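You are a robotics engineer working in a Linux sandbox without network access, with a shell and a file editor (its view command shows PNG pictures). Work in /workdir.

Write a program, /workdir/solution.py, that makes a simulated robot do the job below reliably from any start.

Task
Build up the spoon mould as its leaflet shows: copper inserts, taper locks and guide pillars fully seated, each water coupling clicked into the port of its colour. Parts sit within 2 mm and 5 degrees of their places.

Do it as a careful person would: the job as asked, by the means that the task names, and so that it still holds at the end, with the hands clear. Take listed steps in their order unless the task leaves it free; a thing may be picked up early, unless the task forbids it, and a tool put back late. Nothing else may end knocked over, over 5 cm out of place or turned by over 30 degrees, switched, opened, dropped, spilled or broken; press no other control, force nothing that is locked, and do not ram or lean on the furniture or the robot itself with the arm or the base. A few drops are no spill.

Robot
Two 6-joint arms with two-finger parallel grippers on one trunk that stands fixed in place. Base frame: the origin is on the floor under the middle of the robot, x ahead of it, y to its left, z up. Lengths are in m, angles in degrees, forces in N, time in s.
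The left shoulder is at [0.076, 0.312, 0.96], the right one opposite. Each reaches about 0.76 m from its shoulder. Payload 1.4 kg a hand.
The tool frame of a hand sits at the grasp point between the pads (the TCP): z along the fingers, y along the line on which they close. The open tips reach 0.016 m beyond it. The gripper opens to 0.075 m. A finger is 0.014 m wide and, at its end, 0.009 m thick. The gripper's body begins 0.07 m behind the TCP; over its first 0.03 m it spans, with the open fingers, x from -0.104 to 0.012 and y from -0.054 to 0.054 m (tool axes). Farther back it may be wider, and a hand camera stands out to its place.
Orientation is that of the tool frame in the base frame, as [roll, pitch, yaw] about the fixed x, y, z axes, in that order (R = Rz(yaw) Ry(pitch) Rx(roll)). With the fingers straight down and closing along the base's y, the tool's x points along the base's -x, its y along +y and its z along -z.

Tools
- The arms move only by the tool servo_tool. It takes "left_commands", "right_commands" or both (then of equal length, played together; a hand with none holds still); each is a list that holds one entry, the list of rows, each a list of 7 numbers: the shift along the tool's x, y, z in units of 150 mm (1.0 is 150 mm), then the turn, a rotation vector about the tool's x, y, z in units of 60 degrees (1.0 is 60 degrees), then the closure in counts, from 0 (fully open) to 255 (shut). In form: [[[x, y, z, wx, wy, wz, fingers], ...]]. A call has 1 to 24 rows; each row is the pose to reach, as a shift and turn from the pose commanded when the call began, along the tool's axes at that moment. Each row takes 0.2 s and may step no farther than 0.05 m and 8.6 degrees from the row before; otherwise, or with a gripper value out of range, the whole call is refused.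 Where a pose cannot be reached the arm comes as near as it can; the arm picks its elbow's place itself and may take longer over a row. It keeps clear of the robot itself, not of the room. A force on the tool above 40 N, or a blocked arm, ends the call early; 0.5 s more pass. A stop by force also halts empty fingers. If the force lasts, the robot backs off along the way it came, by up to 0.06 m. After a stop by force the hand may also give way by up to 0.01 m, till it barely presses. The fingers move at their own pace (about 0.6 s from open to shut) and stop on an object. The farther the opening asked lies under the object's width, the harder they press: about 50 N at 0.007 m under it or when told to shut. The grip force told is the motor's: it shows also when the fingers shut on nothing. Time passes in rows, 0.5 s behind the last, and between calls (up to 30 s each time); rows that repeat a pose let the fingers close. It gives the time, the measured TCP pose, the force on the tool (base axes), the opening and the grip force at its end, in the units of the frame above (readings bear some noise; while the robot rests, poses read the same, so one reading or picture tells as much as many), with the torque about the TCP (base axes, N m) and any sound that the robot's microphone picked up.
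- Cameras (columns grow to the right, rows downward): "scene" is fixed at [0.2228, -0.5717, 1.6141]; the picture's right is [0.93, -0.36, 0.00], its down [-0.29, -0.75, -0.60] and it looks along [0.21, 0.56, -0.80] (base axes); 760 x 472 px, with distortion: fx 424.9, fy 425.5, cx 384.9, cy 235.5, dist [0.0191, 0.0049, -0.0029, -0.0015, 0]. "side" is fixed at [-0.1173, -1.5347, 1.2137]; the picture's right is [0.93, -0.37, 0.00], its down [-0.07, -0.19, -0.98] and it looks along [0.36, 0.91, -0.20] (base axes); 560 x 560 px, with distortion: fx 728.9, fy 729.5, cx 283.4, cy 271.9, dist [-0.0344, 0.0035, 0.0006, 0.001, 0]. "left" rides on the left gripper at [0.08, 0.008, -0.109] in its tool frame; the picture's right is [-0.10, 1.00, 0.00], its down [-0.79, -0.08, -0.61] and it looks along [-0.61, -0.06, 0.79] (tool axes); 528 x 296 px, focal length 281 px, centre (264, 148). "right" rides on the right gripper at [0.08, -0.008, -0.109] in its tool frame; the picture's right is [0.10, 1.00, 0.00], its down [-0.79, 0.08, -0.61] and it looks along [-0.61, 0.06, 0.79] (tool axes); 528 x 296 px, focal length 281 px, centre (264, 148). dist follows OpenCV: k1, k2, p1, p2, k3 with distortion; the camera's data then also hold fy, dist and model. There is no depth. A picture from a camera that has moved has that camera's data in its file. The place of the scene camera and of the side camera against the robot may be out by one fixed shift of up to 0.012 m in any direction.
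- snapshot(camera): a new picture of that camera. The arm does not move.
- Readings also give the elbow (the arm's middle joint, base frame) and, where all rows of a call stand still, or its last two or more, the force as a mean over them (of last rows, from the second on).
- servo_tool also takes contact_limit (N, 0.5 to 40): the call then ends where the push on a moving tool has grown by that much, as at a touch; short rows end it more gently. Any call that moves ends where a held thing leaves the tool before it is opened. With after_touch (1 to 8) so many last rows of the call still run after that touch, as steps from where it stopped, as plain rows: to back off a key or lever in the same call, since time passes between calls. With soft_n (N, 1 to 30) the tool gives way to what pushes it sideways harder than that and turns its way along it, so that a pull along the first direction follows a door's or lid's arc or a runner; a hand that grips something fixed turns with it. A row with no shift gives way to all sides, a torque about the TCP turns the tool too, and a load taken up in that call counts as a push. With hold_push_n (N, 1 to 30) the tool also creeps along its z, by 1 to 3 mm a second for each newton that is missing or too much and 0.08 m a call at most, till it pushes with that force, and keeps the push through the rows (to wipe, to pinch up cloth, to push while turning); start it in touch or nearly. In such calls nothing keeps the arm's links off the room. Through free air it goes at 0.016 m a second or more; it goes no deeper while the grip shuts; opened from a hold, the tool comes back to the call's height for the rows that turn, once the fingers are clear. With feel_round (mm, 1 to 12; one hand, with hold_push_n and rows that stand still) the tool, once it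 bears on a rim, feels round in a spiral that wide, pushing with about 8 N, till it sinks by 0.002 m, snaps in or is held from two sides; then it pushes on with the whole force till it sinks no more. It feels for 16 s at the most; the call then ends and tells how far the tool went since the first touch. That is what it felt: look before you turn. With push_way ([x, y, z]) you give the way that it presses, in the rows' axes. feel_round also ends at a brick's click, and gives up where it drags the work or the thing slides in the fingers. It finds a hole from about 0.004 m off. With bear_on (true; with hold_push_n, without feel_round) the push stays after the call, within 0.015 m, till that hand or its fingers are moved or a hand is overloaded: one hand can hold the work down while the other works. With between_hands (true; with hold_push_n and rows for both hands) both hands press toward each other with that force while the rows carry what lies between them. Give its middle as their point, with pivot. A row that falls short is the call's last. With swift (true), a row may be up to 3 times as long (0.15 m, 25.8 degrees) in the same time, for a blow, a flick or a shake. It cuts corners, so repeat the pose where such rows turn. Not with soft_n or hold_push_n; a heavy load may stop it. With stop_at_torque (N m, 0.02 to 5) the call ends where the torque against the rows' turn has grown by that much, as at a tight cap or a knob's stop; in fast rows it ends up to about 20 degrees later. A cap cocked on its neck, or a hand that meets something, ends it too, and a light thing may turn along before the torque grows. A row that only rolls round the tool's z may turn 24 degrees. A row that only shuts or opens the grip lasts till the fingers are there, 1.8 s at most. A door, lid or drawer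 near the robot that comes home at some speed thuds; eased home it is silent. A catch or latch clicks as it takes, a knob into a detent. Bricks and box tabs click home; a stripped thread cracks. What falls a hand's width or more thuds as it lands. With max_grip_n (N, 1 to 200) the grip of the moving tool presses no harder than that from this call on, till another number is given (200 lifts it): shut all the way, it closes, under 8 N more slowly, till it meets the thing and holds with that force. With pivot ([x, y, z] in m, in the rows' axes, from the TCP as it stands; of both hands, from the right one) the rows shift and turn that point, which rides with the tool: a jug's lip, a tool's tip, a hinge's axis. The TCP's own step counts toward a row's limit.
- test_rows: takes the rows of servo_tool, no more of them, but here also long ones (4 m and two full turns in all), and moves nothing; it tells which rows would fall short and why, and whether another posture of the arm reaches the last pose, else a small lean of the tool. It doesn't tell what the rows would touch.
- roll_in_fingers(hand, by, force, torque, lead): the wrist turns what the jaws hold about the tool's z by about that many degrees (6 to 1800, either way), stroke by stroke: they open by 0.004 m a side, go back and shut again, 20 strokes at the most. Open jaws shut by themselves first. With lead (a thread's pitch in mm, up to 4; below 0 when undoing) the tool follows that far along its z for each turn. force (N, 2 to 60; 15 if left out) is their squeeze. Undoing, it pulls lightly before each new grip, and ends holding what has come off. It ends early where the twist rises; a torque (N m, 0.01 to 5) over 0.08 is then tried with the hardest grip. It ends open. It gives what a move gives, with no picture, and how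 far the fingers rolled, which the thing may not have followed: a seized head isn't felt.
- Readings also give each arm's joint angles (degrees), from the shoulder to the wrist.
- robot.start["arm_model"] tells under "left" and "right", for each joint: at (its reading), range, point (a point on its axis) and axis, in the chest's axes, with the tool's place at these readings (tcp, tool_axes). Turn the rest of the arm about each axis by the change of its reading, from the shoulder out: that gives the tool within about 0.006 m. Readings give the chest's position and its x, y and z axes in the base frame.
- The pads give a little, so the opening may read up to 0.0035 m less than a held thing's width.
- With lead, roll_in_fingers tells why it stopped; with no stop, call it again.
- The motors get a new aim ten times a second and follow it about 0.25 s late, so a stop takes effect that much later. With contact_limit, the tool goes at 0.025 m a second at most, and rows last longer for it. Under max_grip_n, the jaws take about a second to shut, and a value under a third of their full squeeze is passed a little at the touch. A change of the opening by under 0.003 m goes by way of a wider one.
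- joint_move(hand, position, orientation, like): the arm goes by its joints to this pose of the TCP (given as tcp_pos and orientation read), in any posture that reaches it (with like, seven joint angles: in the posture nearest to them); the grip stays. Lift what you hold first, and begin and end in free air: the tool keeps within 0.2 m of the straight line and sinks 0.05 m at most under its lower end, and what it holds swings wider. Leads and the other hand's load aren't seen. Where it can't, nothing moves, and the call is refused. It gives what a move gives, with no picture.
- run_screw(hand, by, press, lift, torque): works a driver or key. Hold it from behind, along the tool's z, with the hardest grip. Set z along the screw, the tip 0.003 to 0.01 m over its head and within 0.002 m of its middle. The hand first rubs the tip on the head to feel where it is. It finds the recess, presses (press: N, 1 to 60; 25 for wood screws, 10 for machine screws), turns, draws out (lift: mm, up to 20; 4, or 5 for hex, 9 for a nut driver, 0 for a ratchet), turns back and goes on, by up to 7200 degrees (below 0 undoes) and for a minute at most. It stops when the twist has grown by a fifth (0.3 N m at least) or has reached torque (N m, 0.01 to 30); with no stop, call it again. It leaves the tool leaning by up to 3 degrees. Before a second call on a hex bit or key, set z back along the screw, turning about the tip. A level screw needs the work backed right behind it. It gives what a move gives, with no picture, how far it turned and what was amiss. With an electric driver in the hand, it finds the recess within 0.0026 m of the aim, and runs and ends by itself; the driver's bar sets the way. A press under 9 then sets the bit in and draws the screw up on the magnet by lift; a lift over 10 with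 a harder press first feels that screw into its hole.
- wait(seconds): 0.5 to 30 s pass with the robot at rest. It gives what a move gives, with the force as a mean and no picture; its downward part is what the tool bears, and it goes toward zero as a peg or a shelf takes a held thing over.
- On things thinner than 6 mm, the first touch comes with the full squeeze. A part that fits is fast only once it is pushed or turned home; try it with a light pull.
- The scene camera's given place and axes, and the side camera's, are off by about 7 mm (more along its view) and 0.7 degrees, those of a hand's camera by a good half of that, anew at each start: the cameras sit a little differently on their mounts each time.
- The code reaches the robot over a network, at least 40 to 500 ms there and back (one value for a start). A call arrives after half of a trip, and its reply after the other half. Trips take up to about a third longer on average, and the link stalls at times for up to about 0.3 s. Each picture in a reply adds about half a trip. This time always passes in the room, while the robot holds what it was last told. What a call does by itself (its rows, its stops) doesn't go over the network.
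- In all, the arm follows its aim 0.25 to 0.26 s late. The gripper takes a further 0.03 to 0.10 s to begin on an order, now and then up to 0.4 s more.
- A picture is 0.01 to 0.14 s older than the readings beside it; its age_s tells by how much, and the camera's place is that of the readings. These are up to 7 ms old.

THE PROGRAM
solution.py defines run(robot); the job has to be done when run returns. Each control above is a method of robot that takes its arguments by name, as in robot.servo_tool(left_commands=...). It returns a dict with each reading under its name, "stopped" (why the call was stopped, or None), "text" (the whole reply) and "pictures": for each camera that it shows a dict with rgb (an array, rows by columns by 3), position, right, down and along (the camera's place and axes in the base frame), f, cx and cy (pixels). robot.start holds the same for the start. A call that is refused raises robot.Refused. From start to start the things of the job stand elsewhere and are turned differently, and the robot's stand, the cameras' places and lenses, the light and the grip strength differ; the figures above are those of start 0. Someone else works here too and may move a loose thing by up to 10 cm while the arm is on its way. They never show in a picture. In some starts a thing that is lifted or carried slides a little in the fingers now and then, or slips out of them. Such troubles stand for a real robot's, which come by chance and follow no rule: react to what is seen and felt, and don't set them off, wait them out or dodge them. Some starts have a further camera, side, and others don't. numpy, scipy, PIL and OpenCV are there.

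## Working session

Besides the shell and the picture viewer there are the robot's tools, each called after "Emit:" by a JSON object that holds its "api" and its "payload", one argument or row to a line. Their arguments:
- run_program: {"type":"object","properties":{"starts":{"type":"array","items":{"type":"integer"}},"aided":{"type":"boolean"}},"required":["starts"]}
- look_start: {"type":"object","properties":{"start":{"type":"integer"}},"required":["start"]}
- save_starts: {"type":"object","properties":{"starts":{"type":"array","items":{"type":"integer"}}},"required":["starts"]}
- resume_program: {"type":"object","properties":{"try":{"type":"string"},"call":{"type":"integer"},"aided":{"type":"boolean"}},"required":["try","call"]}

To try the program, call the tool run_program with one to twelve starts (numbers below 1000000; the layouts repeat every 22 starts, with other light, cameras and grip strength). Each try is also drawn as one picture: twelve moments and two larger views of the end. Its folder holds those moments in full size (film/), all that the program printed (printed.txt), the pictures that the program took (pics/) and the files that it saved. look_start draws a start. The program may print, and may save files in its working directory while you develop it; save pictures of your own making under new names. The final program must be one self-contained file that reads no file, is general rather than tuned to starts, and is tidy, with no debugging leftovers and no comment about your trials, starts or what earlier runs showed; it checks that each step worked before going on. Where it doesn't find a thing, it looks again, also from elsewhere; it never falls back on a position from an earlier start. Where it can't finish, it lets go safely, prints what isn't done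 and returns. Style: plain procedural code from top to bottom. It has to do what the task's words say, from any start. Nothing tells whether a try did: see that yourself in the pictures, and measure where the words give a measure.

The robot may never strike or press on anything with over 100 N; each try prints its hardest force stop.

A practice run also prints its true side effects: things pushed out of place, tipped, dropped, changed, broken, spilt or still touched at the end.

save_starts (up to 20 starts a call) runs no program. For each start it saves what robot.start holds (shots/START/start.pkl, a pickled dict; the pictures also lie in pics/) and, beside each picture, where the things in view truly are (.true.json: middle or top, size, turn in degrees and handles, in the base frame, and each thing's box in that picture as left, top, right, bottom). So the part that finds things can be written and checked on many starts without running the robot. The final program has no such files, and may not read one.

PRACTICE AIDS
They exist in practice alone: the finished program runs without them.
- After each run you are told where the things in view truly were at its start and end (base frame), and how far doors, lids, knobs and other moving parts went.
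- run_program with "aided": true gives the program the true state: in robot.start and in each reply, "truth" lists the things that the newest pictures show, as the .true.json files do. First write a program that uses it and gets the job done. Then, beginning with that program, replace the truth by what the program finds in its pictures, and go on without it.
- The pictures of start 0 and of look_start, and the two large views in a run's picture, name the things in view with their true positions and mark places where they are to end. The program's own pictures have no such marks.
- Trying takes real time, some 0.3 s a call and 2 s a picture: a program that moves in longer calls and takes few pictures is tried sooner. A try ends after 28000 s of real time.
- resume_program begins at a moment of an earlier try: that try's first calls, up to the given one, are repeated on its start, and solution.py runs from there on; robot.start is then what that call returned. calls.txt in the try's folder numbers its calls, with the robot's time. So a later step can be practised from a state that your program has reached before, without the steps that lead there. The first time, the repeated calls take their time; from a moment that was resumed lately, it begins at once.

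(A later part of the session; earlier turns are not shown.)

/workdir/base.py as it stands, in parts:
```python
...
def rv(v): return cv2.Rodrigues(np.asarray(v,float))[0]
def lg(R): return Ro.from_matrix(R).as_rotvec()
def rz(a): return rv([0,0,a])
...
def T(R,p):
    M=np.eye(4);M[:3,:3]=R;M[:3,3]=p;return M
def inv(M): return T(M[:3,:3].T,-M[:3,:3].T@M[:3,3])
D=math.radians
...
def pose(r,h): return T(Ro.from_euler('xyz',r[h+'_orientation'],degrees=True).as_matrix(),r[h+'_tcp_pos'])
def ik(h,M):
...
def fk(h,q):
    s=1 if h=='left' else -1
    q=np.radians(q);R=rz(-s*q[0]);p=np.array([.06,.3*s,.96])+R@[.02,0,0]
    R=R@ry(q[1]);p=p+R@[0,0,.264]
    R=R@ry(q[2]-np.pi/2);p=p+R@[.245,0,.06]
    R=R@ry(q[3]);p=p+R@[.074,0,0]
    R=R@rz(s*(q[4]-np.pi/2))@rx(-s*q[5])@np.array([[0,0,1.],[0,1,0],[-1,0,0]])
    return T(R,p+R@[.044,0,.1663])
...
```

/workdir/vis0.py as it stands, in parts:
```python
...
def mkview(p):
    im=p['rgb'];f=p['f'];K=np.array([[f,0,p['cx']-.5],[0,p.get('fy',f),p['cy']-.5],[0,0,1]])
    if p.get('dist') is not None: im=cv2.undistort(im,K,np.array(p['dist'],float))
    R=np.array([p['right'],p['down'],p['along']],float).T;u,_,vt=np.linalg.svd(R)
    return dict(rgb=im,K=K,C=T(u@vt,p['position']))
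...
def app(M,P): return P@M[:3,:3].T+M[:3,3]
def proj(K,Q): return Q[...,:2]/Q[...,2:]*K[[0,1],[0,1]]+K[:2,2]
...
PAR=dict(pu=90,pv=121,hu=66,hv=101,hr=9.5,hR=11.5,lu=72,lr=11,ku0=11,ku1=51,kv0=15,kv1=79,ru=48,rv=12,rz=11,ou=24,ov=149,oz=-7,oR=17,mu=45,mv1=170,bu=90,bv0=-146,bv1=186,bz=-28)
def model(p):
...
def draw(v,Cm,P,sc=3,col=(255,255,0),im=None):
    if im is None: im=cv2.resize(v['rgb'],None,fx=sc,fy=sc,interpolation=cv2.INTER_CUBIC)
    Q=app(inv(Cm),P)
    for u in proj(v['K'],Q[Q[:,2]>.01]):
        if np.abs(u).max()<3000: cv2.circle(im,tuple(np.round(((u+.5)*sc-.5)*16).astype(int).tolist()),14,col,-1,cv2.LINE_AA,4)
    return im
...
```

```bash
cd /workdir; python3 - <<'E'
import sys;sys.path.insert(0,'/workdir')
from base import *
import pickle
m=pickle.load(open('/workdir/moulds.pkl','rb'));m[16][:3,:3]=np.eye(3);pickle.dump(m,open('/workdir/moulds.pkl','wb'))
log=pickle.load(open('runs/005_start1/log.pkl','rb'))
np.set_printoptions(precision=2)
n=0
for k,h,M,r in log:
    if k=='snap' or h!='left':continue
    q=ik(h,M)[0];qm=ik(h,pose(r,h))[0];e=(pose(r,h)[:3,3]-M[:3,3])*1000
    print(k,' '.join('%6.1f'%x for x in q),'|',' '.join('%5.2f'%x for x in q-qm),'|',' '.join('%5.1f'%x for x in e),r['left_ft_force']) if (n<18 or True) else 0
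    n+=1
E
```

```text
jm  -24.4    4.0   95.9   80.1   90.0  -24.4 | -0.20 -1.32  0.75  1.03 -1.65 -2.39 |   5.9   5.1  -2.8 [5.9, 1.6, 2.7]
go   22.5   26.9   77.1   66.0   90.4    2.5 |  0.06  1.10 -1.16 -0.42  0.61  1.14 |  -6.3   2.1   2.0 [-7.2, 3.0, -3.0]
go   26.1   49.5   60.6   69.4   87.6  -77.7 |  0.23  1.28 -0.82  0.76 -0.68 -1.34 |   1.9   3.1   6.8 [-8.7, 5.0, -0.5]
go   28.6   43.4   72.2   37.0   99.2   17.1 |  0.40 -2.67  1.21 -1.48  1.43  1.01 |  -4.2   2.5 -18.7 [8.8, -4.0, -1.1]
go   22.6   38.9   75.4   42.1   90.6    1.3 |  0.08 -2.03  1.11  1.07 -1.36 -1.03 |   8.0   0.9  -9.8 [8.5, -3.8, -1.1]
go   30.3   41.9   68.4   48.6   98.5   21.0 | -0.17  0.80 -0.30  0.52  1.27  0.96 |  -0.9  -4.6   5.4 [-7.0, 3.0, -1.7]
go   29.2   33.7   79.4   63.3   81.9  -65.7 | -0.18 -2.34  1.10  0.60 -1.11 -1.27 |   4.6  -0.7 -11.2 [6.5, -3.9, -1.8]
go   37.3   48.0   58.6   54.8   75.5  -36.7 |  0.13  1.81 -1.42 -0.56 -1.12  1.01 |  -1.5   7.5   7.4 [-9.6, 7.3, -2.4]
go   32.2   41.7   70.2   50.5   67.1  -50.9 |  0.06 -1.57 -0.03 -0.44 -1.19 -0.98 |  -2.1   5.5 -14.0 [9.9, -5.4, 0.3]
go   33.2   39.4   70.1   57.1   88.2   -7.3 |  0.44 -1.57 -0.94  0.81  1.31  1.04 |  -2.2   1.9 -15.9 [-1.5, 2.0, -2.7]
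go   27.2   27.5   89.2   50.7   67.7  -59.5 | -0.34 -1.98  0.84 -0.06 -1.21 -0.81 |   1.4   0.1 -10.4 [7.7, -4.3, 0.1]
go   32.8   53.7   47.4   56.6   96.8   16.1 |  0.25  2.35 -2.33  1.70  1.13  0.97 |   0.1  -0.4  10.2 [-11.2, 7.8, -3.6]
go   28.3   42.4   72.9   62.1   89.7   -6.7 | -0.53 -1.81  0.19  0.98 -1.32 -1.05 |   1.2  -1.6 -12.2 [9.4, -5.1, -1.2]
go   36.2   53.0   49.4   58.6   90.2    0.6 |  0.18  1.13  0.11 -0.95 -0.70  0.88 |   0.8   4.8   9.8 [-11.0, 8.5, -2.3]
go   27.8   52.0   49.0   61.0   76.4  -35.9 | -0.14  0.46 -0.91  1.09 -1.25 -1.06 |   1.7   1.1  -0.1 [-8.6, 1.7, -2.6]
go   35.4   52.7   54.8   72.6   90.3  -74.1 |  0.24 -0.54  1.06  0.44  1.46 -0.91 |   2.5  -4.8  -0.9 [5.4, -4.0, 1.3]
go   29.5   39.6   75.6   50.0   92.4    9.2 | -0.45 -2.56  1.29 -1.59  1.26  2.19 |  -6.8  -2.5 -13.8 [9.7, -6.2, -0.7]
go   30.1   39.6   75.6   50.0   92.4    9.2 |  0.00 -1.96  0.37 -0.67  1.07  0.79 |  -5.0   0.0 -13.3 [9.5, -5.5, 0.2]
go   30.7   39.6   75.6   50.0   92.4    9.2 |  0.35 -2.06  0.38 -0.62  0.87  0.74 |  -3.2   2.8 -14.0 [5.4, -2.8, -1.8]
go   31.3   39.6   75.6   50.0   92.4    9.2 |  0.47 -2.00  0.34 -0.53  0.93  0.67 |  -2.6   3.3 -13.7 [9.2, -4.6, -0.2]
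go   31.9   39.6   75.6   50.0   92.4    9.2 |  0.42 -1.97  0.28 -0.50  0.92  0.62 |  -2.9   3.1 -13.7 [3.8, -2.5, -1.3]
go   32.1   39.6   75.6   50.0   92.4    9.2 |  0.41 -2.01  0.41 -0.58  0.92  0.62 |  -2.7   2.9 -13.5 [3.8, -1.6, -1.2]
go   32.3   39.6   75.6   50.0   92.4    9.2 |  0.45 -2.00  0.41 -0.60  0.91  0.59 |  -2.6   3.2 -13.4 [6.7, -3.5, -1.8]
go   31.6   39.6   75.6   50.0   92.4    9.2 | -0.04 -1.92  0.28 -0.46  0.89  0.56 |  -4.5  -0.1 -13.3 [6.7, -3.5, -1.0]
go   31.0   39.6   75.6   50.0   92.4    9.2 | -0.46 -1.87  0.23 -0.45  0.89  0.54 |  -6.4  -2.9 -13.2 [5.6, -3.1, -1.4]
go   30.4   39.6   75.6   50.0   92.4    9.2 | -0.36 -1.87  0.25 -0.47  0.91  0.64 |  -5.9  -2.3 -13.1 [3.6, -3.1, -0.6]
go   29.8   39.6   75.6   50.0   92.4    9.2 | -0.39 -1.82  0.19 -0.47  0.80  0.60 |  -6.1  -2.2 -13.0 [4.4, -2.4, -1.2]
go   29.2   39.6   75.6   50.0   92.4    9.2 | -0.39 -1.78  0.15 -0.47  0.81  0.61 |  -6.2  -2.2 -12.9 [3.6, -2.5, -0.8]
go   28.6   39.6   75.6   50.0   92.4    9.2 | -0.29 -1.79  0.13 -0.45  0.83  0.71 |  -5.8  -1.5 -13.0 [5.1, -3.3, -1.5]
go   28.0   39.6   75.6   50.0   92.4    9.2 | -0.40 -1.76  0.13 -0.48  0.80  0.60 |  -6.2  -2.3 -12.8 [5.6, -2.1, -1.4]
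go   27.8   39.6   75.6   50.0   92.4    9.2 | -0.39 -1.79  0.20 -0.52  0.82  0.68 |  -6.1  -2.4 -12.7 [3.6, -2.7, -1.3]
go   29.5   39.6   75.6   50.0   92.4    9.2 |  0.30 -1.71  0.11 -0.41  0.79  0.60 |  -3.3   2.5 -12.5 [5.3, -2.2, -1.7]
go   29.5   40.2   75.6   50.0   92.4    9.2 |  0.29 -1.13  0.10 -0.38  0.79  0.59 |  -2.5   1.9  -8.2 [6.2, -3.1, -0.6]
go   29.5   40.8   75.6   50.0   92.4    9.2 |  0.28 -0.64  0.21 -0.47  0.80  0.58 |  -1.7   1.3  -4.0 [3.5, -1.1, 0.4]
go   29.5   41.4   75.6   50.0   92.4    9.2 |  0.29 -0.02  0.12 -0.41  0.80  0.58 |  -0.9   0.9   0.3 [5.0, -0.5, 1.3]
go   29.5   42.0   75.6   50.0   92.4    9.2 |  0.27  0.66 -0.08 -0.28  0.80  0.57 |  -0.3   0.5   4.5 [0.7, 0.9, 0.7]
go   29.5   42.2   75.6   50.0   92.4    9.2 |  0.27  0.83 -0.09 -0.26  0.80  0.57 |   0.0   0.3   5.8 [2.3, -0.3, 1.3]
go   29.5   42.4   75.6   50.0   92.4    9.2 |  0.27  0.93 -0.03 -0.35  0.81  0.56 |   0.1   0.1   6.8 [-1.7, 1.5, 0.4]
go   29.5   41.7   75.6   50.0   92.4    9.2 |  0.25  0.27  0.02 -0.40  0.81  0.55 |  -1.0   0.6   2.1 [-3.2, 1.6, -1.7]
go   29.5   41.1   75.6   50.0   92.4    9.2 |  0.21 -0.24 -0.04 -0.32  0.81  0.61 |  -1.9   0.9  -2.0 [-0.1, 1.0, -0.4]
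go   29.5   40.5   75.6   50.0   92.4    9.2 |  0.24 -0.87  0.09 -0.42  0.81  0.64 |  -2.5   1.5  -6.3 [-0.5, 0.9, -1.6]
go   29.5   39.9   75.6   50.0   92.4    9.2 |  0.24 -1.40  0.07 -0.38  0.80  0.64 |  -3.2   1.9 -10.3 [3.5, -1.9, -1.4]
go   29.5   39.3   75.6   50.0   92.4    9.2 |  0.20 -2.03  0.27 -0.54  0.79  0.60 |  -3.9   1.9 -14.3 [2.9, -0.7, -1.8]
go   29.5   38.7   75.6   50.0   92.4    9.2 |  0.22 -1.82  0.27 -0.55  0.75  0.55 |  -3.4   1.9 -12.7 [6.5, -2.7, -0.1]
go   29.5   38.1   75.6   50.0   92.4    9.2 |  0.23 -2.34  0.19 -0.45  0.74  0.57 |  -3.9   2.4 -17.0 [2.5, -2.2, -1.5]
go   29.5   37.9   75.6   50.0   92.4    9.2 |  0.26 -2.43  0.09 -0.44  0.74  0.59 |  -4.3   2.8 -18.2 [2.6, -0.4, -3.3]
go   29.5   39.6   75.6   50.0   92.4    9.2 |  0.19 -0.79  0.04 -0.35  0.73  0.53 |  -2.4   1.1  -5.9 [4.3, -2.4, -0.2]
go   29.5   39.6   76.2   50.0   92.4    9.2 |  0.19 -0.81  0.68 -0.37  0.73  0.53 |   0.4  -0.4  -3.1 [5.6, -3.6, 1.3]
go   29.5   39.6   76.8   50.0   92.4    9.2 |  0.17 -0.91  0.69 -0.49  0.77  0.58 |  -0.3  -0.4  -3.8 [6.9, -3.0, 0.7]
go   29.5   39.6   77.4   50.0   92.4    9.2 |  0.20 -0.83  1.00 -0.38  0.77  0.50 |   1.7  -1.3  -1.8 [4.6, -3.4, 0.4]
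go   29.5   39.6   78.0   50.0   92.4    9.2 |  0.15 -0.77  0.74 -0.38  0.80  0.53 |   0.4  -1.1  -2.5 [6.7, -3.0, 1.2]
go   29.5   39.6   78.1   50.0   92.4    9.2 |  0.18 -0.80  0.38 -0.41  0.80  0.54 |  -1.4   0.2  -4.3 [5.7, -2.7, 1.1]
go   29.5   39.6   78.3   50.0   92.4    9.2 |  0.15 -0.82  0.50 -0.43  0.81  0.51 |  -1.0  -0.3  -3.9 [5.5, -3.3, -0.1]
go   29.5   39.6   77.7   50.0   92.4    9.2 |  0.22 -0.81 -0.19 -0.42  0.82  0.57 |  -3.9   1.9  -6.8 [1.6, -0.6, -1.2]
go   29.5   39.6   77.1   50.0   92.4    9.2 |  0.15 -0.84 -0.66 -0.53  0.71  0.50 |  -6.6   3.2  -9.2 [0.9, 0.1, -2.3]
go   29.5   39.6   76.5   50.0   92.4    9.2 |  0.19 -0.82 -1.18 -0.52  0.80  0.55 |  -8.9   4.5 -11.4 [-2.5, 2.5, -2.6]
go   29.5   39.6   75.9   50.0   92.4    9.2 |  0.17 -0.74 -0.84 -0.35  0.69  0.47 |  -6.4   3.2  -9.4 [-1.1, 1.4, -1.7]
go   29.5   39.6   75.3   50.0   92.4    9.2 |  0.13 -0.70 -1.40 -0.31  0.69  0.53 |  -8.8   4.4 -11.8 [-3.0, 2.2, -2.0]
go   29.5   39.6   74.7   50.0   92.4    9.2 |  0.15 -0.71 -1.21 -0.39  0.66  0.48 |  -8.1   4.2 -11.1 [-0.4, 0.5, -2.0]
go   29.5   39.6   74.1   50.0   92.4    9.2 |  0.20 -0.68 -0.69 -0.33  0.69  0.57 |  -5.2   2.9  -8.6 [-3.7, 2.8, -1.7]
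go   29.5   39.6   73.9   50.0   92.4    9.2 |  0.16 -0.68 -0.76 -0.34  0.67  0.53 |  -5.7   2.9  -8.9 [0.7, 0.4, -1.7]
go   29.5   39.6   75.6   50.0   92.4    9.2 |  0.19 -0.62  0.79 -0.26  0.77  0.57 |   1.5  -1.2  -1.1 [5.7, -2.6, 0.7]
go   29.5   39.6   75.6   51.5   92.4    9.2 |  0.19 -0.74  0.58  0.97  0.77  0.54 |   5.0  -3.1  -2.7 [5.7, -2.0, -0.4]
go   29.5   39.6   75.6   53.0   92.4    9.2 |  0.20 -0.65  0.39  1.06  0.82  0.59 |   4.5  -3.0  -2.9 [3.1, -1.0, 0.5]
go   29.5   39.6   75.6   54.5   92.4    9.2 |  0.09 -0.73  0.29  1.31  0.73  0.54 |   4.6  -3.7  -4.0 [4.6, -2.0, -0.6]
go   29.5   39.6   75.6   56.0   92.4    9.2 |  0.12 -0.72  0.25  1.03  0.81  0.52 |   3.4  -3.1  -4.2 [3.7, -1.8, -0.2]
go   29.5   39.6   75.6   56.5   92.4    9.2 |  0.14 -0.69  0.19  1.00  0.79  0.53 |   3.1  -2.7  -4.3 [3.4, -1.1, 0.0]
go   29.5   39.6   75.6   56.9   92.4    9.2 |  0.18 -0.61  0.09  1.37  0.81  0.56 |   4.3  -3.1  -4.1 [4.7, -1.6, 0.2]
go   29.5   39.6   75.6   55.3   92.4    9.2 |  0.12 -0.66  0.18 -0.42  0.83  0.60 |  -2.2   0.1  -3.9 [2.8, -2.1, 0.2]
go   29.5   39.6   75.6   53.8   92.4    9.2 |  0.08 -0.60  0.05 -1.06  0.69  0.48 |  -5.1   1.7  -4.2 [2.3, -1.5, -0.8]
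go   29.5   39.6   75.6   52.3   92.4    9.2 |  0.11 -0.64  0.09 -0.93  0.75  0.56 |  -4.5   1.5  -4.4 [4.3, -1.3, 0.5]
go   29.5   39.6   75.6   50.8   92.4    9.2 |  0.11 -0.61  0.05 -0.91  0.70  0.51 |  -4.4   1.6  -4.6 [3.1, -1.5, -0.1]
go   29.5   39.6   75.6   49.3   92.4    9.2 |  0.15 -0.61  0.12 -1.27  0.70  0.50 |  -5.3   2.5  -4.5 [2.4, -1.1, -1.2]
go   29.5   39.6   75.6   47.8   92.4    9.2 |  0.11 -0.66  0.18 -1.67  0.62  0.50 |  -6.6   3.1  -5.0 [0.0, 0.3, -0.8]
go   29.5   39.6   75.6   46.3   92.4    9.2 |  0.08 -0.53 -0.03 -0.86  0.65  0.47 |  -4.5   1.5  -4.8 [3.9, -1.8, 0.1]
go   29.5   39.6   75.6   45.8   92.4    9.2 |  0.14 -0.60  0.14 -1.12  0.59  0.45 |  -4.5   2.3  -4.7 [2.7, -1.2, 0.3]
go   29.5   39.6   75.6   50.0   92.4    9.2 |  0.09 -0.58  0.08  1.31  0.61  0.51 |   4.0  -3.0  -3.6 [2.8, -0.9, -0.4]
go   29.5   39.6   75.6   50.0   93.9    9.2 |  0.09 -0.59  0.12  0.93  1.15  0.49 |   2.0  -3.7  -3.7 [2.9, -0.7, 0.4]
go   29.5   39.6   75.6   50.0   95.4    9.2 |  0.06 -0.57  0.05  0.95  1.13  0.45 |   1.7  -3.8  -3.9 [1.9, 0.5, 0.1]
go   29.5   39.6   75.6   50.0   96.9    9.2 |  0.08 -0.56  0.09  0.86  1.13  0.47 |   1.7  -3.5  -3.7 [1.2, -0.2, -0.5]
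go   29.5   39.6   75.6   50.0   98.4    9.2 |  0.05 -0.56  0.14  0.79  1.20  0.42 |   1.4  -4.0  -3.6 [5.7, -3.5, 0.4]
go   29.5   39.6   75.6   50.0   98.9    9.2 |  0.09 -0.55  0.07  0.81  1.37  0.45 |   1.1  -4.0  -3.9 [1.5, -0.3, -1.7]
go   29.5   39.6   75.6   50.0   99.3    9.2 |  0.16 -0.61  0.18  0.61  1.53  0.41 |   0.8  -3.8  -4.0 [1.1, 0.0, -0.5]
go   29.5   39.6   75.6   50.0   97.7    9.2 |  0.06 -0.62  0.19  0.63 -0.02  0.41 |   2.7  -0.5  -3.6 [4.4, -2.2, 0.6]
go   29.5   39.6   75.6   50.0   96.2    9.2 |  0.04 -0.53  0.06  0.72 -1.23  0.40 |   4.1   2.5  -3.3 [3.2, -1.9, -0.6]
go   29.5   39.6   75.6   50.0   94.7    9.2 |  0.04 -0.57  0.11  0.65 -1.10  0.42 |   3.9   2.2  -3.4 [1.8, -0.7, 0.6]
go   29.5   39.6   75.6   50.0   93.2    9.2 |  0.08 -0.47 -0.04  0.82 -1.19  0.47 |   4.3   2.7  -3.4 [4.2, -1.4, -0.2]
go   29.5   39.6   75.6   50.0   91.7    9.2 |  0.05 -0.54  0.06  0.72 -1.18  0.44 |   4.2   2.4  -3.6 [1.4, -0.4, -0.2]
go   29.5   39.6   75.6   50.0   90.2    9.2 |  0.00 -0.54  0.02  0.77 -1.27  0.40 |   4.1   2.3  -3.8 [1.6, 0.0, -0.2]
go   29.5   39.6   75.6   50.0   88.7    9.2 |  0.04 -0.57  0.08  0.76 -1.35  0.43 |   4.6   2.6  -3.9 [4.6, -2.4, 0.0]
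go   29.5   39.6   75.6   50.0   88.2    9.2 |  0.04 -0.47 -0.09  0.90 -1.30  0.43 |   4.5   2.6  -3.9 [3.3, -1.4, 0.0]
go   29.5   39.6   75.6   50.0   92.4    9.2 |  0.10 -0.53  0.00  0.74  1.41  0.48 |   0.5  -3.7  -3.7 [-0.2, 0.3, -0.9]
go   29.5   39.6   75.6   50.0   92.4   10.7 |  0.07 -0.54  0.04  0.71  1.24  0.99 |   0.8  -3.1  -3.6 [2.0, -0.5, -0.1]
go   29.5   39.6   75.6   50.0   92.4   12.2 |  0.09 -0.48 -0.01  0.73  1.13  0.97 |   0.9  -2.6  -3.4 [4.1, -2.2, 0.1]
go   29.5   39.6   75.6   50.0   92.4   13.7 |  0.00 -0.57  0.11  0.64  1.11  0.84 |   0.7  -3.3  -3.5 [2.8, -1.3, -0.3]
go   29.5   39.6   75.6   50.0   92.4   15.2 |  0.03 -0.45 -0.06  0.75  1.11  0.91 |   0.6  -3.0  -3.4 [2.2, -1.0, -0.7]
go   29.5   39.6   75.6   50.0   92.4   15.6 |  0.10 -0.43 -0.09  0.79  1.12  1.04 |   0.8  -2.5  -3.4 [2.8, -1.6, 0.4]
go   29.5   39.6   75.6   50.0   92.4   16.1 |  0.04 -0.49  0.01  0.66  1.10  0.95 |   0.5  -2.8  -3.4 [2.6, -0.7, -0.2]
go   29.5   39.6   75.6   50.0   92.4   14.4 |  0.06 -0.48 -0.04  0.70  1.13 -0.59 |   0.2  -3.9  -3.4 [-0.1, 0.4, -1.3]
go   29.5   39.6   75.6   50.0   92.4   12.9 |  0.11 -0.45 -0.10  0.68  1.14 -0.98 |  -0.0  -3.7  -3.5 [-1.2, 0.8, -0.4]
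go   29.5   39.6   75.6   50.0   92.4   11.4 |  0.05 -0.43 -0.08  0.66  1.08 -0.79 |  -0.0  -3.8  -3.3 [3.0, -2.6, 0.6]
go   29.5   39.6   75.6   50.0   92.4    9.9 |  0.03 -0.45 -0.00  0.56  1.07 -0.87 |  -0.2  -4.0  -3.2 [2.6, -0.9, 0.7]
go   29.5   39.6   75.6   50.0   92.4    8.4 |  0.01 -0.35 -0.19  0.72  1.04 -0.93 |  -0.4  -3.9  -3.3 [1.3, -0.7, -0.3]
go   29.5   39.6   75.6   50.0   92.4    6.9 | -0.01 -0.42 -0.05  0.62  1.05 -0.90 |  -0.3  -4.2  -3.2 [2.0, 0.0, -1.4]
go   29.5   39.6   75.6   50.0   92.4    5.4 |  0.09 -0.38 -0.16  0.68  1.04 -0.95 |  -0.2  -3.4  -3.4 [-1.0, 1.0, -0.7]
go   29.5   39.6   75.6   50.0   92.4    5.0 |  0.12 -0.39 -0.09  0.62  1.05 -0.99 |  -0.0  -3.3  -3.2 [4.8, -2.3, 0.4]
go   29.5   39.6   75.6   50.0   92.4    9.2 |  0.02 -0.42 -0.05  0.61  0.98  1.08 |   0.4  -2.4  -3.2 [2.5, -1.4, 0.2]
go   16.5   18.5   84.4   67.2   89.4   -3.4 | -0.22 -1.53  0.64  0.94 -1.21 -1.20 |   6.9  -0.8  -6.2 [7.9, -0.9, 1.5]
go  -24.4    4.0   95.9   80.1   90.0  -24.4 | -0.05 -1.24 -0.14  1.67 -0.42 -1.55 |   6.2   2.7  -6.6 [4.4, 2.2, 0.9]
```

```bash
cd /workdir; cat >> base.py <<'E'
def jac(h,q,pt=None):
    M=fk(h,q);J=np.zeros((6,6));l=np.zeros(3) if pt is None else pt
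    for j in range(6):
        d=np.array(q,float);d[j]+=.01;N=fk(h,d)
        J[:3,j]=(N[:3,3]+N[:3,:3]@l-M[:3,3]-M[:3,:3]@l)/D(.01);J[3:,j]=lg(N[:3,:3]@M[:3,:3].T)/D(.01)
    return J
E
python3 - <<'E'
import sys;sys.path.insert(0,'/workdir')
from base import *
import pickle
for n in (1,10):
  log=pickle.load(open(f'runs/005_start{n}/log.pkl','rb'))
  for hh in('left','right'):
    E=[];Tq=[]
    for k,h,M,r in log:
        if k!='go' or h!=hh:continue
        q=ik(h,M)[0];qm=ik(h,pose(r,h))[0]
        E.append(np.radians(q-qm));Tq.append(jac(h,qm).T@np.r_[r[h+'_ft_force'],r[h+'_ft_torque']])
    E=np.array(E);Tq=np.array(Tq)
    f=[np.polyfit(E[:,j],Tq[:,j],1) for j in range(6)]
    print(n,hh,np.array(f).T.round(2).tolist(),[round(float(np.std(Tq[:,j]-np.polyval(f[j],E[:,j]))),2) for j in range(6)], np.degrees(np.abs(E[:16]).mean(0)).round(2))
E
cat > fit0.py <<'E'
from vis0 import *
def samp(im,U):
    U=U.astype(np.float32);return cv2.remap(im,U[...,0],U[...,1],cv2.INTER_LINEAR,borderMode=cv2.BORDER_REPLICATE)
def prep(v,mask=None):
    v['f']=cv2.GaussianBlur(np.sqrt(v['rgb'].astype(np.float32)*255),(0,0),.6)
    v['ok']=np.ones(v['rgb'].shape[:2],np.uint8) if mask is None else (~mask).astype(np.uint8)
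    v['ok'][:2]=0;v['ok'][-2:]=0;v['ok'][:,:2]=0;v['ok'][:,-2:]=0
    g=cv2.GaussianBlur(v['f'],(0,0),.8);gx=cv2.Sobel(g,-1,1,0)/8;gy=cv2.Sobel(g,-1,0,1)/8
    a=(gx*gx-gy*gy).sum(2);b=2*(gx*gy).sum(2);m=np.hypot(a,b)+25
    v['o']=cv2.GaussianBlur(np.dstack([a/m,b/m])*v['ok'][...,None],(0,0),1.5)
def pn(v,X,P,Tn):
    Q=app(X,P);Q[:,2]=np.maximum(Q[:,2],.01);U=proj(v['K'],Q);t=proj(v['K'],Q+1e-4*Tn@X[:3,:3].T)-U;t/=np.linalg.norm(t,axis=1)[:,None]+1e-12
    return Q,U,np.c_[-t[:,1],t[:,0]]
def inside(v,U):
    h,w=v['ok'].shape;I=np.round(U).astype(int);k=(I[:,0]>=0)&(I[:,0]<w)&(I[:,1]>=0)&(I[:,1]<h)
    k[k]=v['ok'][I[k,1],I[k,0]]>0;return k
def match(v,X,P,Tn,r):
    Q,U,N=pn(v,X,P,Tn);s=np.arange(-r-1,r+1.01,.5);t=np.c_[N[:,1],-N[:,0]]
    G=U[:,None]+N[:,None]*s[None,:,None];pr=sum(samp(v['f'],G+t[:,None]*a) for a in(-1,0,1))/3
    g=np.linalg.norm(pr[:,2:]-pr[:,:-2],axis=2);s=s[1:-1]
    pk=(g[:,1:-1]>=g[:,2:])&(g[:,1:-1]>g[:,:-2]);sc=pk*np.sqrt(g[:,1:-1])*np.exp(-.5*(s[1:-1]/r)**2)
    i=sc.argmax(1)+1;a=np.arange(len(P));y0,y1,y2=g[a,i-1],g[a,i],g[a,i+1]
    d=s[i]+.25*np.clip((y0-y2)/np.minimum(y0-2*y1+y2,-1e-6),-1,1)
    vis=inside(v,U);w=vis*(sc.max(1)>0)*np.clip((y1-2)/8,0,1)
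    return Q,U,N,d,w,vis
def refine(v,X,P,Tn,rs=(6,4,3,2,2,2)):
    f=v['K'][0,0]
    for r in rs:
        Q,U,N,d,w,vis=match(v,X,P,Tn,r)
        A=np.c_[N*f/Q[:,2:],-(N*Q[:,:2]).sum(1)*f/Q[:,2]**2];J=np.c_[np.cross(Q,A),A];x=np.zeros(6)
        for _ in range(5):
            ww=w/(1+((d-J@x)/(r/3))**2)**2
            x=np.linalg.solve(J.T@(J*ww[:,None])+np.diag([1e2]*3+[3e3]*3),J.T@(ww*d))
        X=T(rv(x[:3]),x[3:])@X
    return X,(w*(np.abs(d)<1)).sum()/max(vis.sum(),1),vis.sum()
def coarse(v,X,P,Tn,span=36,rolls=(-6,-3,0,3,6),top=4):
    out=[];s=np.arange(-span,span+1,2)/v['K'][0,0]
    for ro in rolls:
      for ax in s[::6]:
        for ay in s[::6]:
            Y=T(rv([ax,ay,0])@rz(D(ro)),[0,0,0])@X;Q,U,N=pn(v,Y,P,Tn);k=(np.abs(U-[264,148])<[257,141]).all(1)
            if k.sum()<20: continue
            I=np.round(U[k]).astype(int);n=N[k];o=np.c_[n[:,0]**2-n[:,1]**2,2*n[:,0]*n[:,1]];e=np.arange(-6,7,2)
            sc=(v['o'][I[:,1,None,None]+e[:,None],I[:,0,None,None]+e]*o[:,None,None]).sum((0,3))
            a,b=np.unravel_index(sc.argmax(),sc.shape)
            out.append((sc.max(),T(rv(np.array([-e[a],e[b],0])/v['K'][0,0]),[0,0,0])@Y))
    out.sort(key=lambda a:-a[0]);r=[refine(v,Y,P,Tn) for _,Y in out[:top]]
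    return max(r,key=lambda a:a[1]*a[2])
if __name__=='__main__':
    P,Tn,nm=model(PAR);Ms=pickle.load(open('moulds.pkl','rb'));data=[]
    for n in(1,10):
        log=pickle.load(open(f'runs/005_start{n}/log.pkl','rb'))
        for hh in('left','right'):
            vs=[]
            for i,(k,h,M,r) in enumerate(log):
                if k=='snap' and h==hh:
                    v=mkview(r['pictures'][h]);v['tool']=pose(log[i-1][3],h);v['cmd']=log[i-1][2];v['h']=h;v['n']=n;vs.append(v)
            g=np.array([cv2.cvtColor(v['rgb'],cv2.COLOR_RGB2GRAY) for v in vs[:16]]).astype(np.float32);c=np.array([v['rgb'].max(2).astype(int)-v['rgb'].min(2) for v in vs[:16]])
            m=(g.std(0)<14)&(np.median(g,0)<135)&(c.std(0)<6);m=cv2.dilate(cv2.morphologyEx(cv2.morphologyEx(m.astype(np.uint8),cv2.MORPH_CLOSE,np.ones((7,7))),cv2.MORPH_OPEN,np.ones((3,3))),np.ones((9,9)))>0
            corr=np.eye(4)
            for v in vs:
                prep(v,m);X,q,nv=coarse(v,inv(v['C'])@Ms[n],P,Tn);v['X']=X;v['q']=q;C=Ms[n]@inv(X)
                print(n,hh,round(q,2),nv,(C[:3,3]-v['C'][:3,3]).round(4)*1000,np.degrees(lg(C[:3,:3]@v['C'][:3,:3].T)).round(2)) if n==1 and hh=='left' else 0
                data.append(v)
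            print(np.round([v['q'] for v in vs],2))
    pickle.dump([{k:v[k] for k in v if k not in 'fo'} for v in data],open('data1.pkl','wb'))
    ims=[draw(v,inv(v['X']),P[inside(v,proj(v['K'],app(v['X'],P)))],3,(255,0,0))[::-1,::-1,::-1] for v in (data[5],data[65])]
    cv2.imwrite('v/a.png',np.vstack(ims))
E
time python3 fit0.py
```

```text
1 left [[-24.04, 18.03, -121.51, 6.66, -4.53, -2.93], [-0.06, 0.23, -0.6, -0.68, 0.04, -0.02]] [0.27, 0.69, 0.92, 1.17, 0.1, 0.09] [0.24 1.63 0.93 0.84 1.15 1.1 ]
1 right [[-35.6, 29.29, -121.59, 25.95, -4.21, -2.19], [-0.01, 0.26, -0.76, -0.81, 0.02, -0.01]] [0.28, 0.66, 0.9, 1.37, 0.12, 0.11] [0.35 1.87 1.31 1.14 1.03 1.1 ]
10 left [[-43.37, 25.91, -143.79, 21.5, -5.68, -7.45], [0.01, 0.22, -0.94, -0.8, 0.04, 0.01]] [0.25, 0.73, 0.8, 1.28, 0.11, 0.09] [0.29 1.66 1.1  1.05 0.92 0.93]
10 right [[-48.05, 11.84, -110.78, 54.65, -2.36, -8.1], [0.01, 0.32, 0.16, -0.1, 0.01, 0.0]] [0.3, 1.14, 1.34, 1.5, 0.12, 0.1] [0.29 1.59 1.2  1.12 1.19 1.03]
1 left 0.67 311 [11.9 -0.7  1.6] [1.6 1.7 1.6]
1 left 0.71 258 [14.7  4.4  2.5] [1.35 1.34 2.09]
1 left 0.54 250 [13.1  1.5  4.5] [2.25 3.36 2.03]
1 left 0.64 265 [12.6  0.9  0.7] [1.69 2.37 2.01]
1 left 0.58 286 [13.6  2.7  2.9] [1.92 2.46 1.22]
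1 left 0.72 261 [15.1  1.   2.9] [2.45 1.44 1.55]
1 left 0.62 196 [15.7  7.4  3.6] [2.98 2.03 1.7 ]
1 left 0.7 222 [14.8  7.6  1.2] [2.8  2.55 1.76]
1 left 0.6 338 [17.   3.  10.8] [2.82 3.28 1.79]
1 left 0.7 252 [15.1  3.7  4.8] [2.91 2.74 1.42]
1 left 0.7 198 [15.   3.   0.4] [1.98 2.25 1.91]
1 left 0.57 195 [14.8  2.2 10.7] [2.53 2.12 1.38]
1 left 0.64 249 [16.4  6.6  2.9] [2.55 2.02 1.18]
1 left 0.65 251 [12.5  2.3  3.6] [2.5  2.43 1.62]
1 left 0.69 237 [16.3  3.3  2.8] [2.48 1.18 2.  ]
1 left 0.63 297 [13.2 -0.2  6.9] [2.79 2.7  1.5 ]
1 left 0.57 318 [13.7 -1.   7.2] [3.25 2.54 2.34]
1 left 0.61 290 [13.3 -0.3  7. ] [2.6  2.73 1.58]
1 left 0.58 291 [15.4  2.4 11. ] [2.44 3.16 1.88]
1 left 0.6 302 [15.1  0.8  9.7] [2.71 3.36 1.92]
1 left 0.62 279 [14.2 -1.1  9.5] [3.13 2.85 2.23]
1 left 0.59 317 [15.3  2.2 10. ] [2.5  3.36 1.8 ]
1 left 0.63 275 [14.8 -2.4 10.5] [3.27 2.74 2.16]
1 left 0.58 322 [14.5  1.1  9.5] [2.67 3.33 1.89]
1 left 0.56 314 [14.1  2.2  6.4] [2.26 2.56 1.68]
1 left 0.59 318 [15.2  2.6  9.9] [2.76 3.16 1.92]
1 left 0.57 317 [14.7  0.8  9.4] [2.6  3.26 1.86]
1 left 0.59 314 [14.9  1.6 10.1] [2.43 3.33 1.87]
[0.67 0.71 0.54 0.64 0.58 0.72 0.62 0.7  0.6  0.7  0.7  0.57 0.64 0.65 0.69 0.63 0.57 0.61 0.58 0.6  0.62 0.59 0.63 0.58 0.56 0.59 0.57 0.59]
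[0.59 0.53 0.51 0.61 0.6  0.53 0.55 0.57 0.53 0.64 0.55 0.67 0.62 0.56 0.53 0.6  0.58 0.54 0.53 0.53 0.53 0.59 0.6  0.5  0.51 0.52 0.51 0.54]
[0.61 0.62 0.46 0.62 0.63 0.44 0.65 0.55 0.55 0.45 0.61 0.67 0.56 0.59 0.64 0.72 0.57 0.7  0.64 0.68 0.66 0.69 0.68 0.66 0.69 0.59 0.62 0.63]
[0.65 0.67 0.57 0.46 0.62 0.51 0.56 0.6  0.56 0.63 0.54 0.66 0.71 0.53 0.65 0.64 0.59 0.56 0.56 0.6  0.58 0.6  0.57 0.62 0.57 0.63 0.57 0.62]
real	0m45.238s
user	0m40.745s
sys	0m4.678s
```

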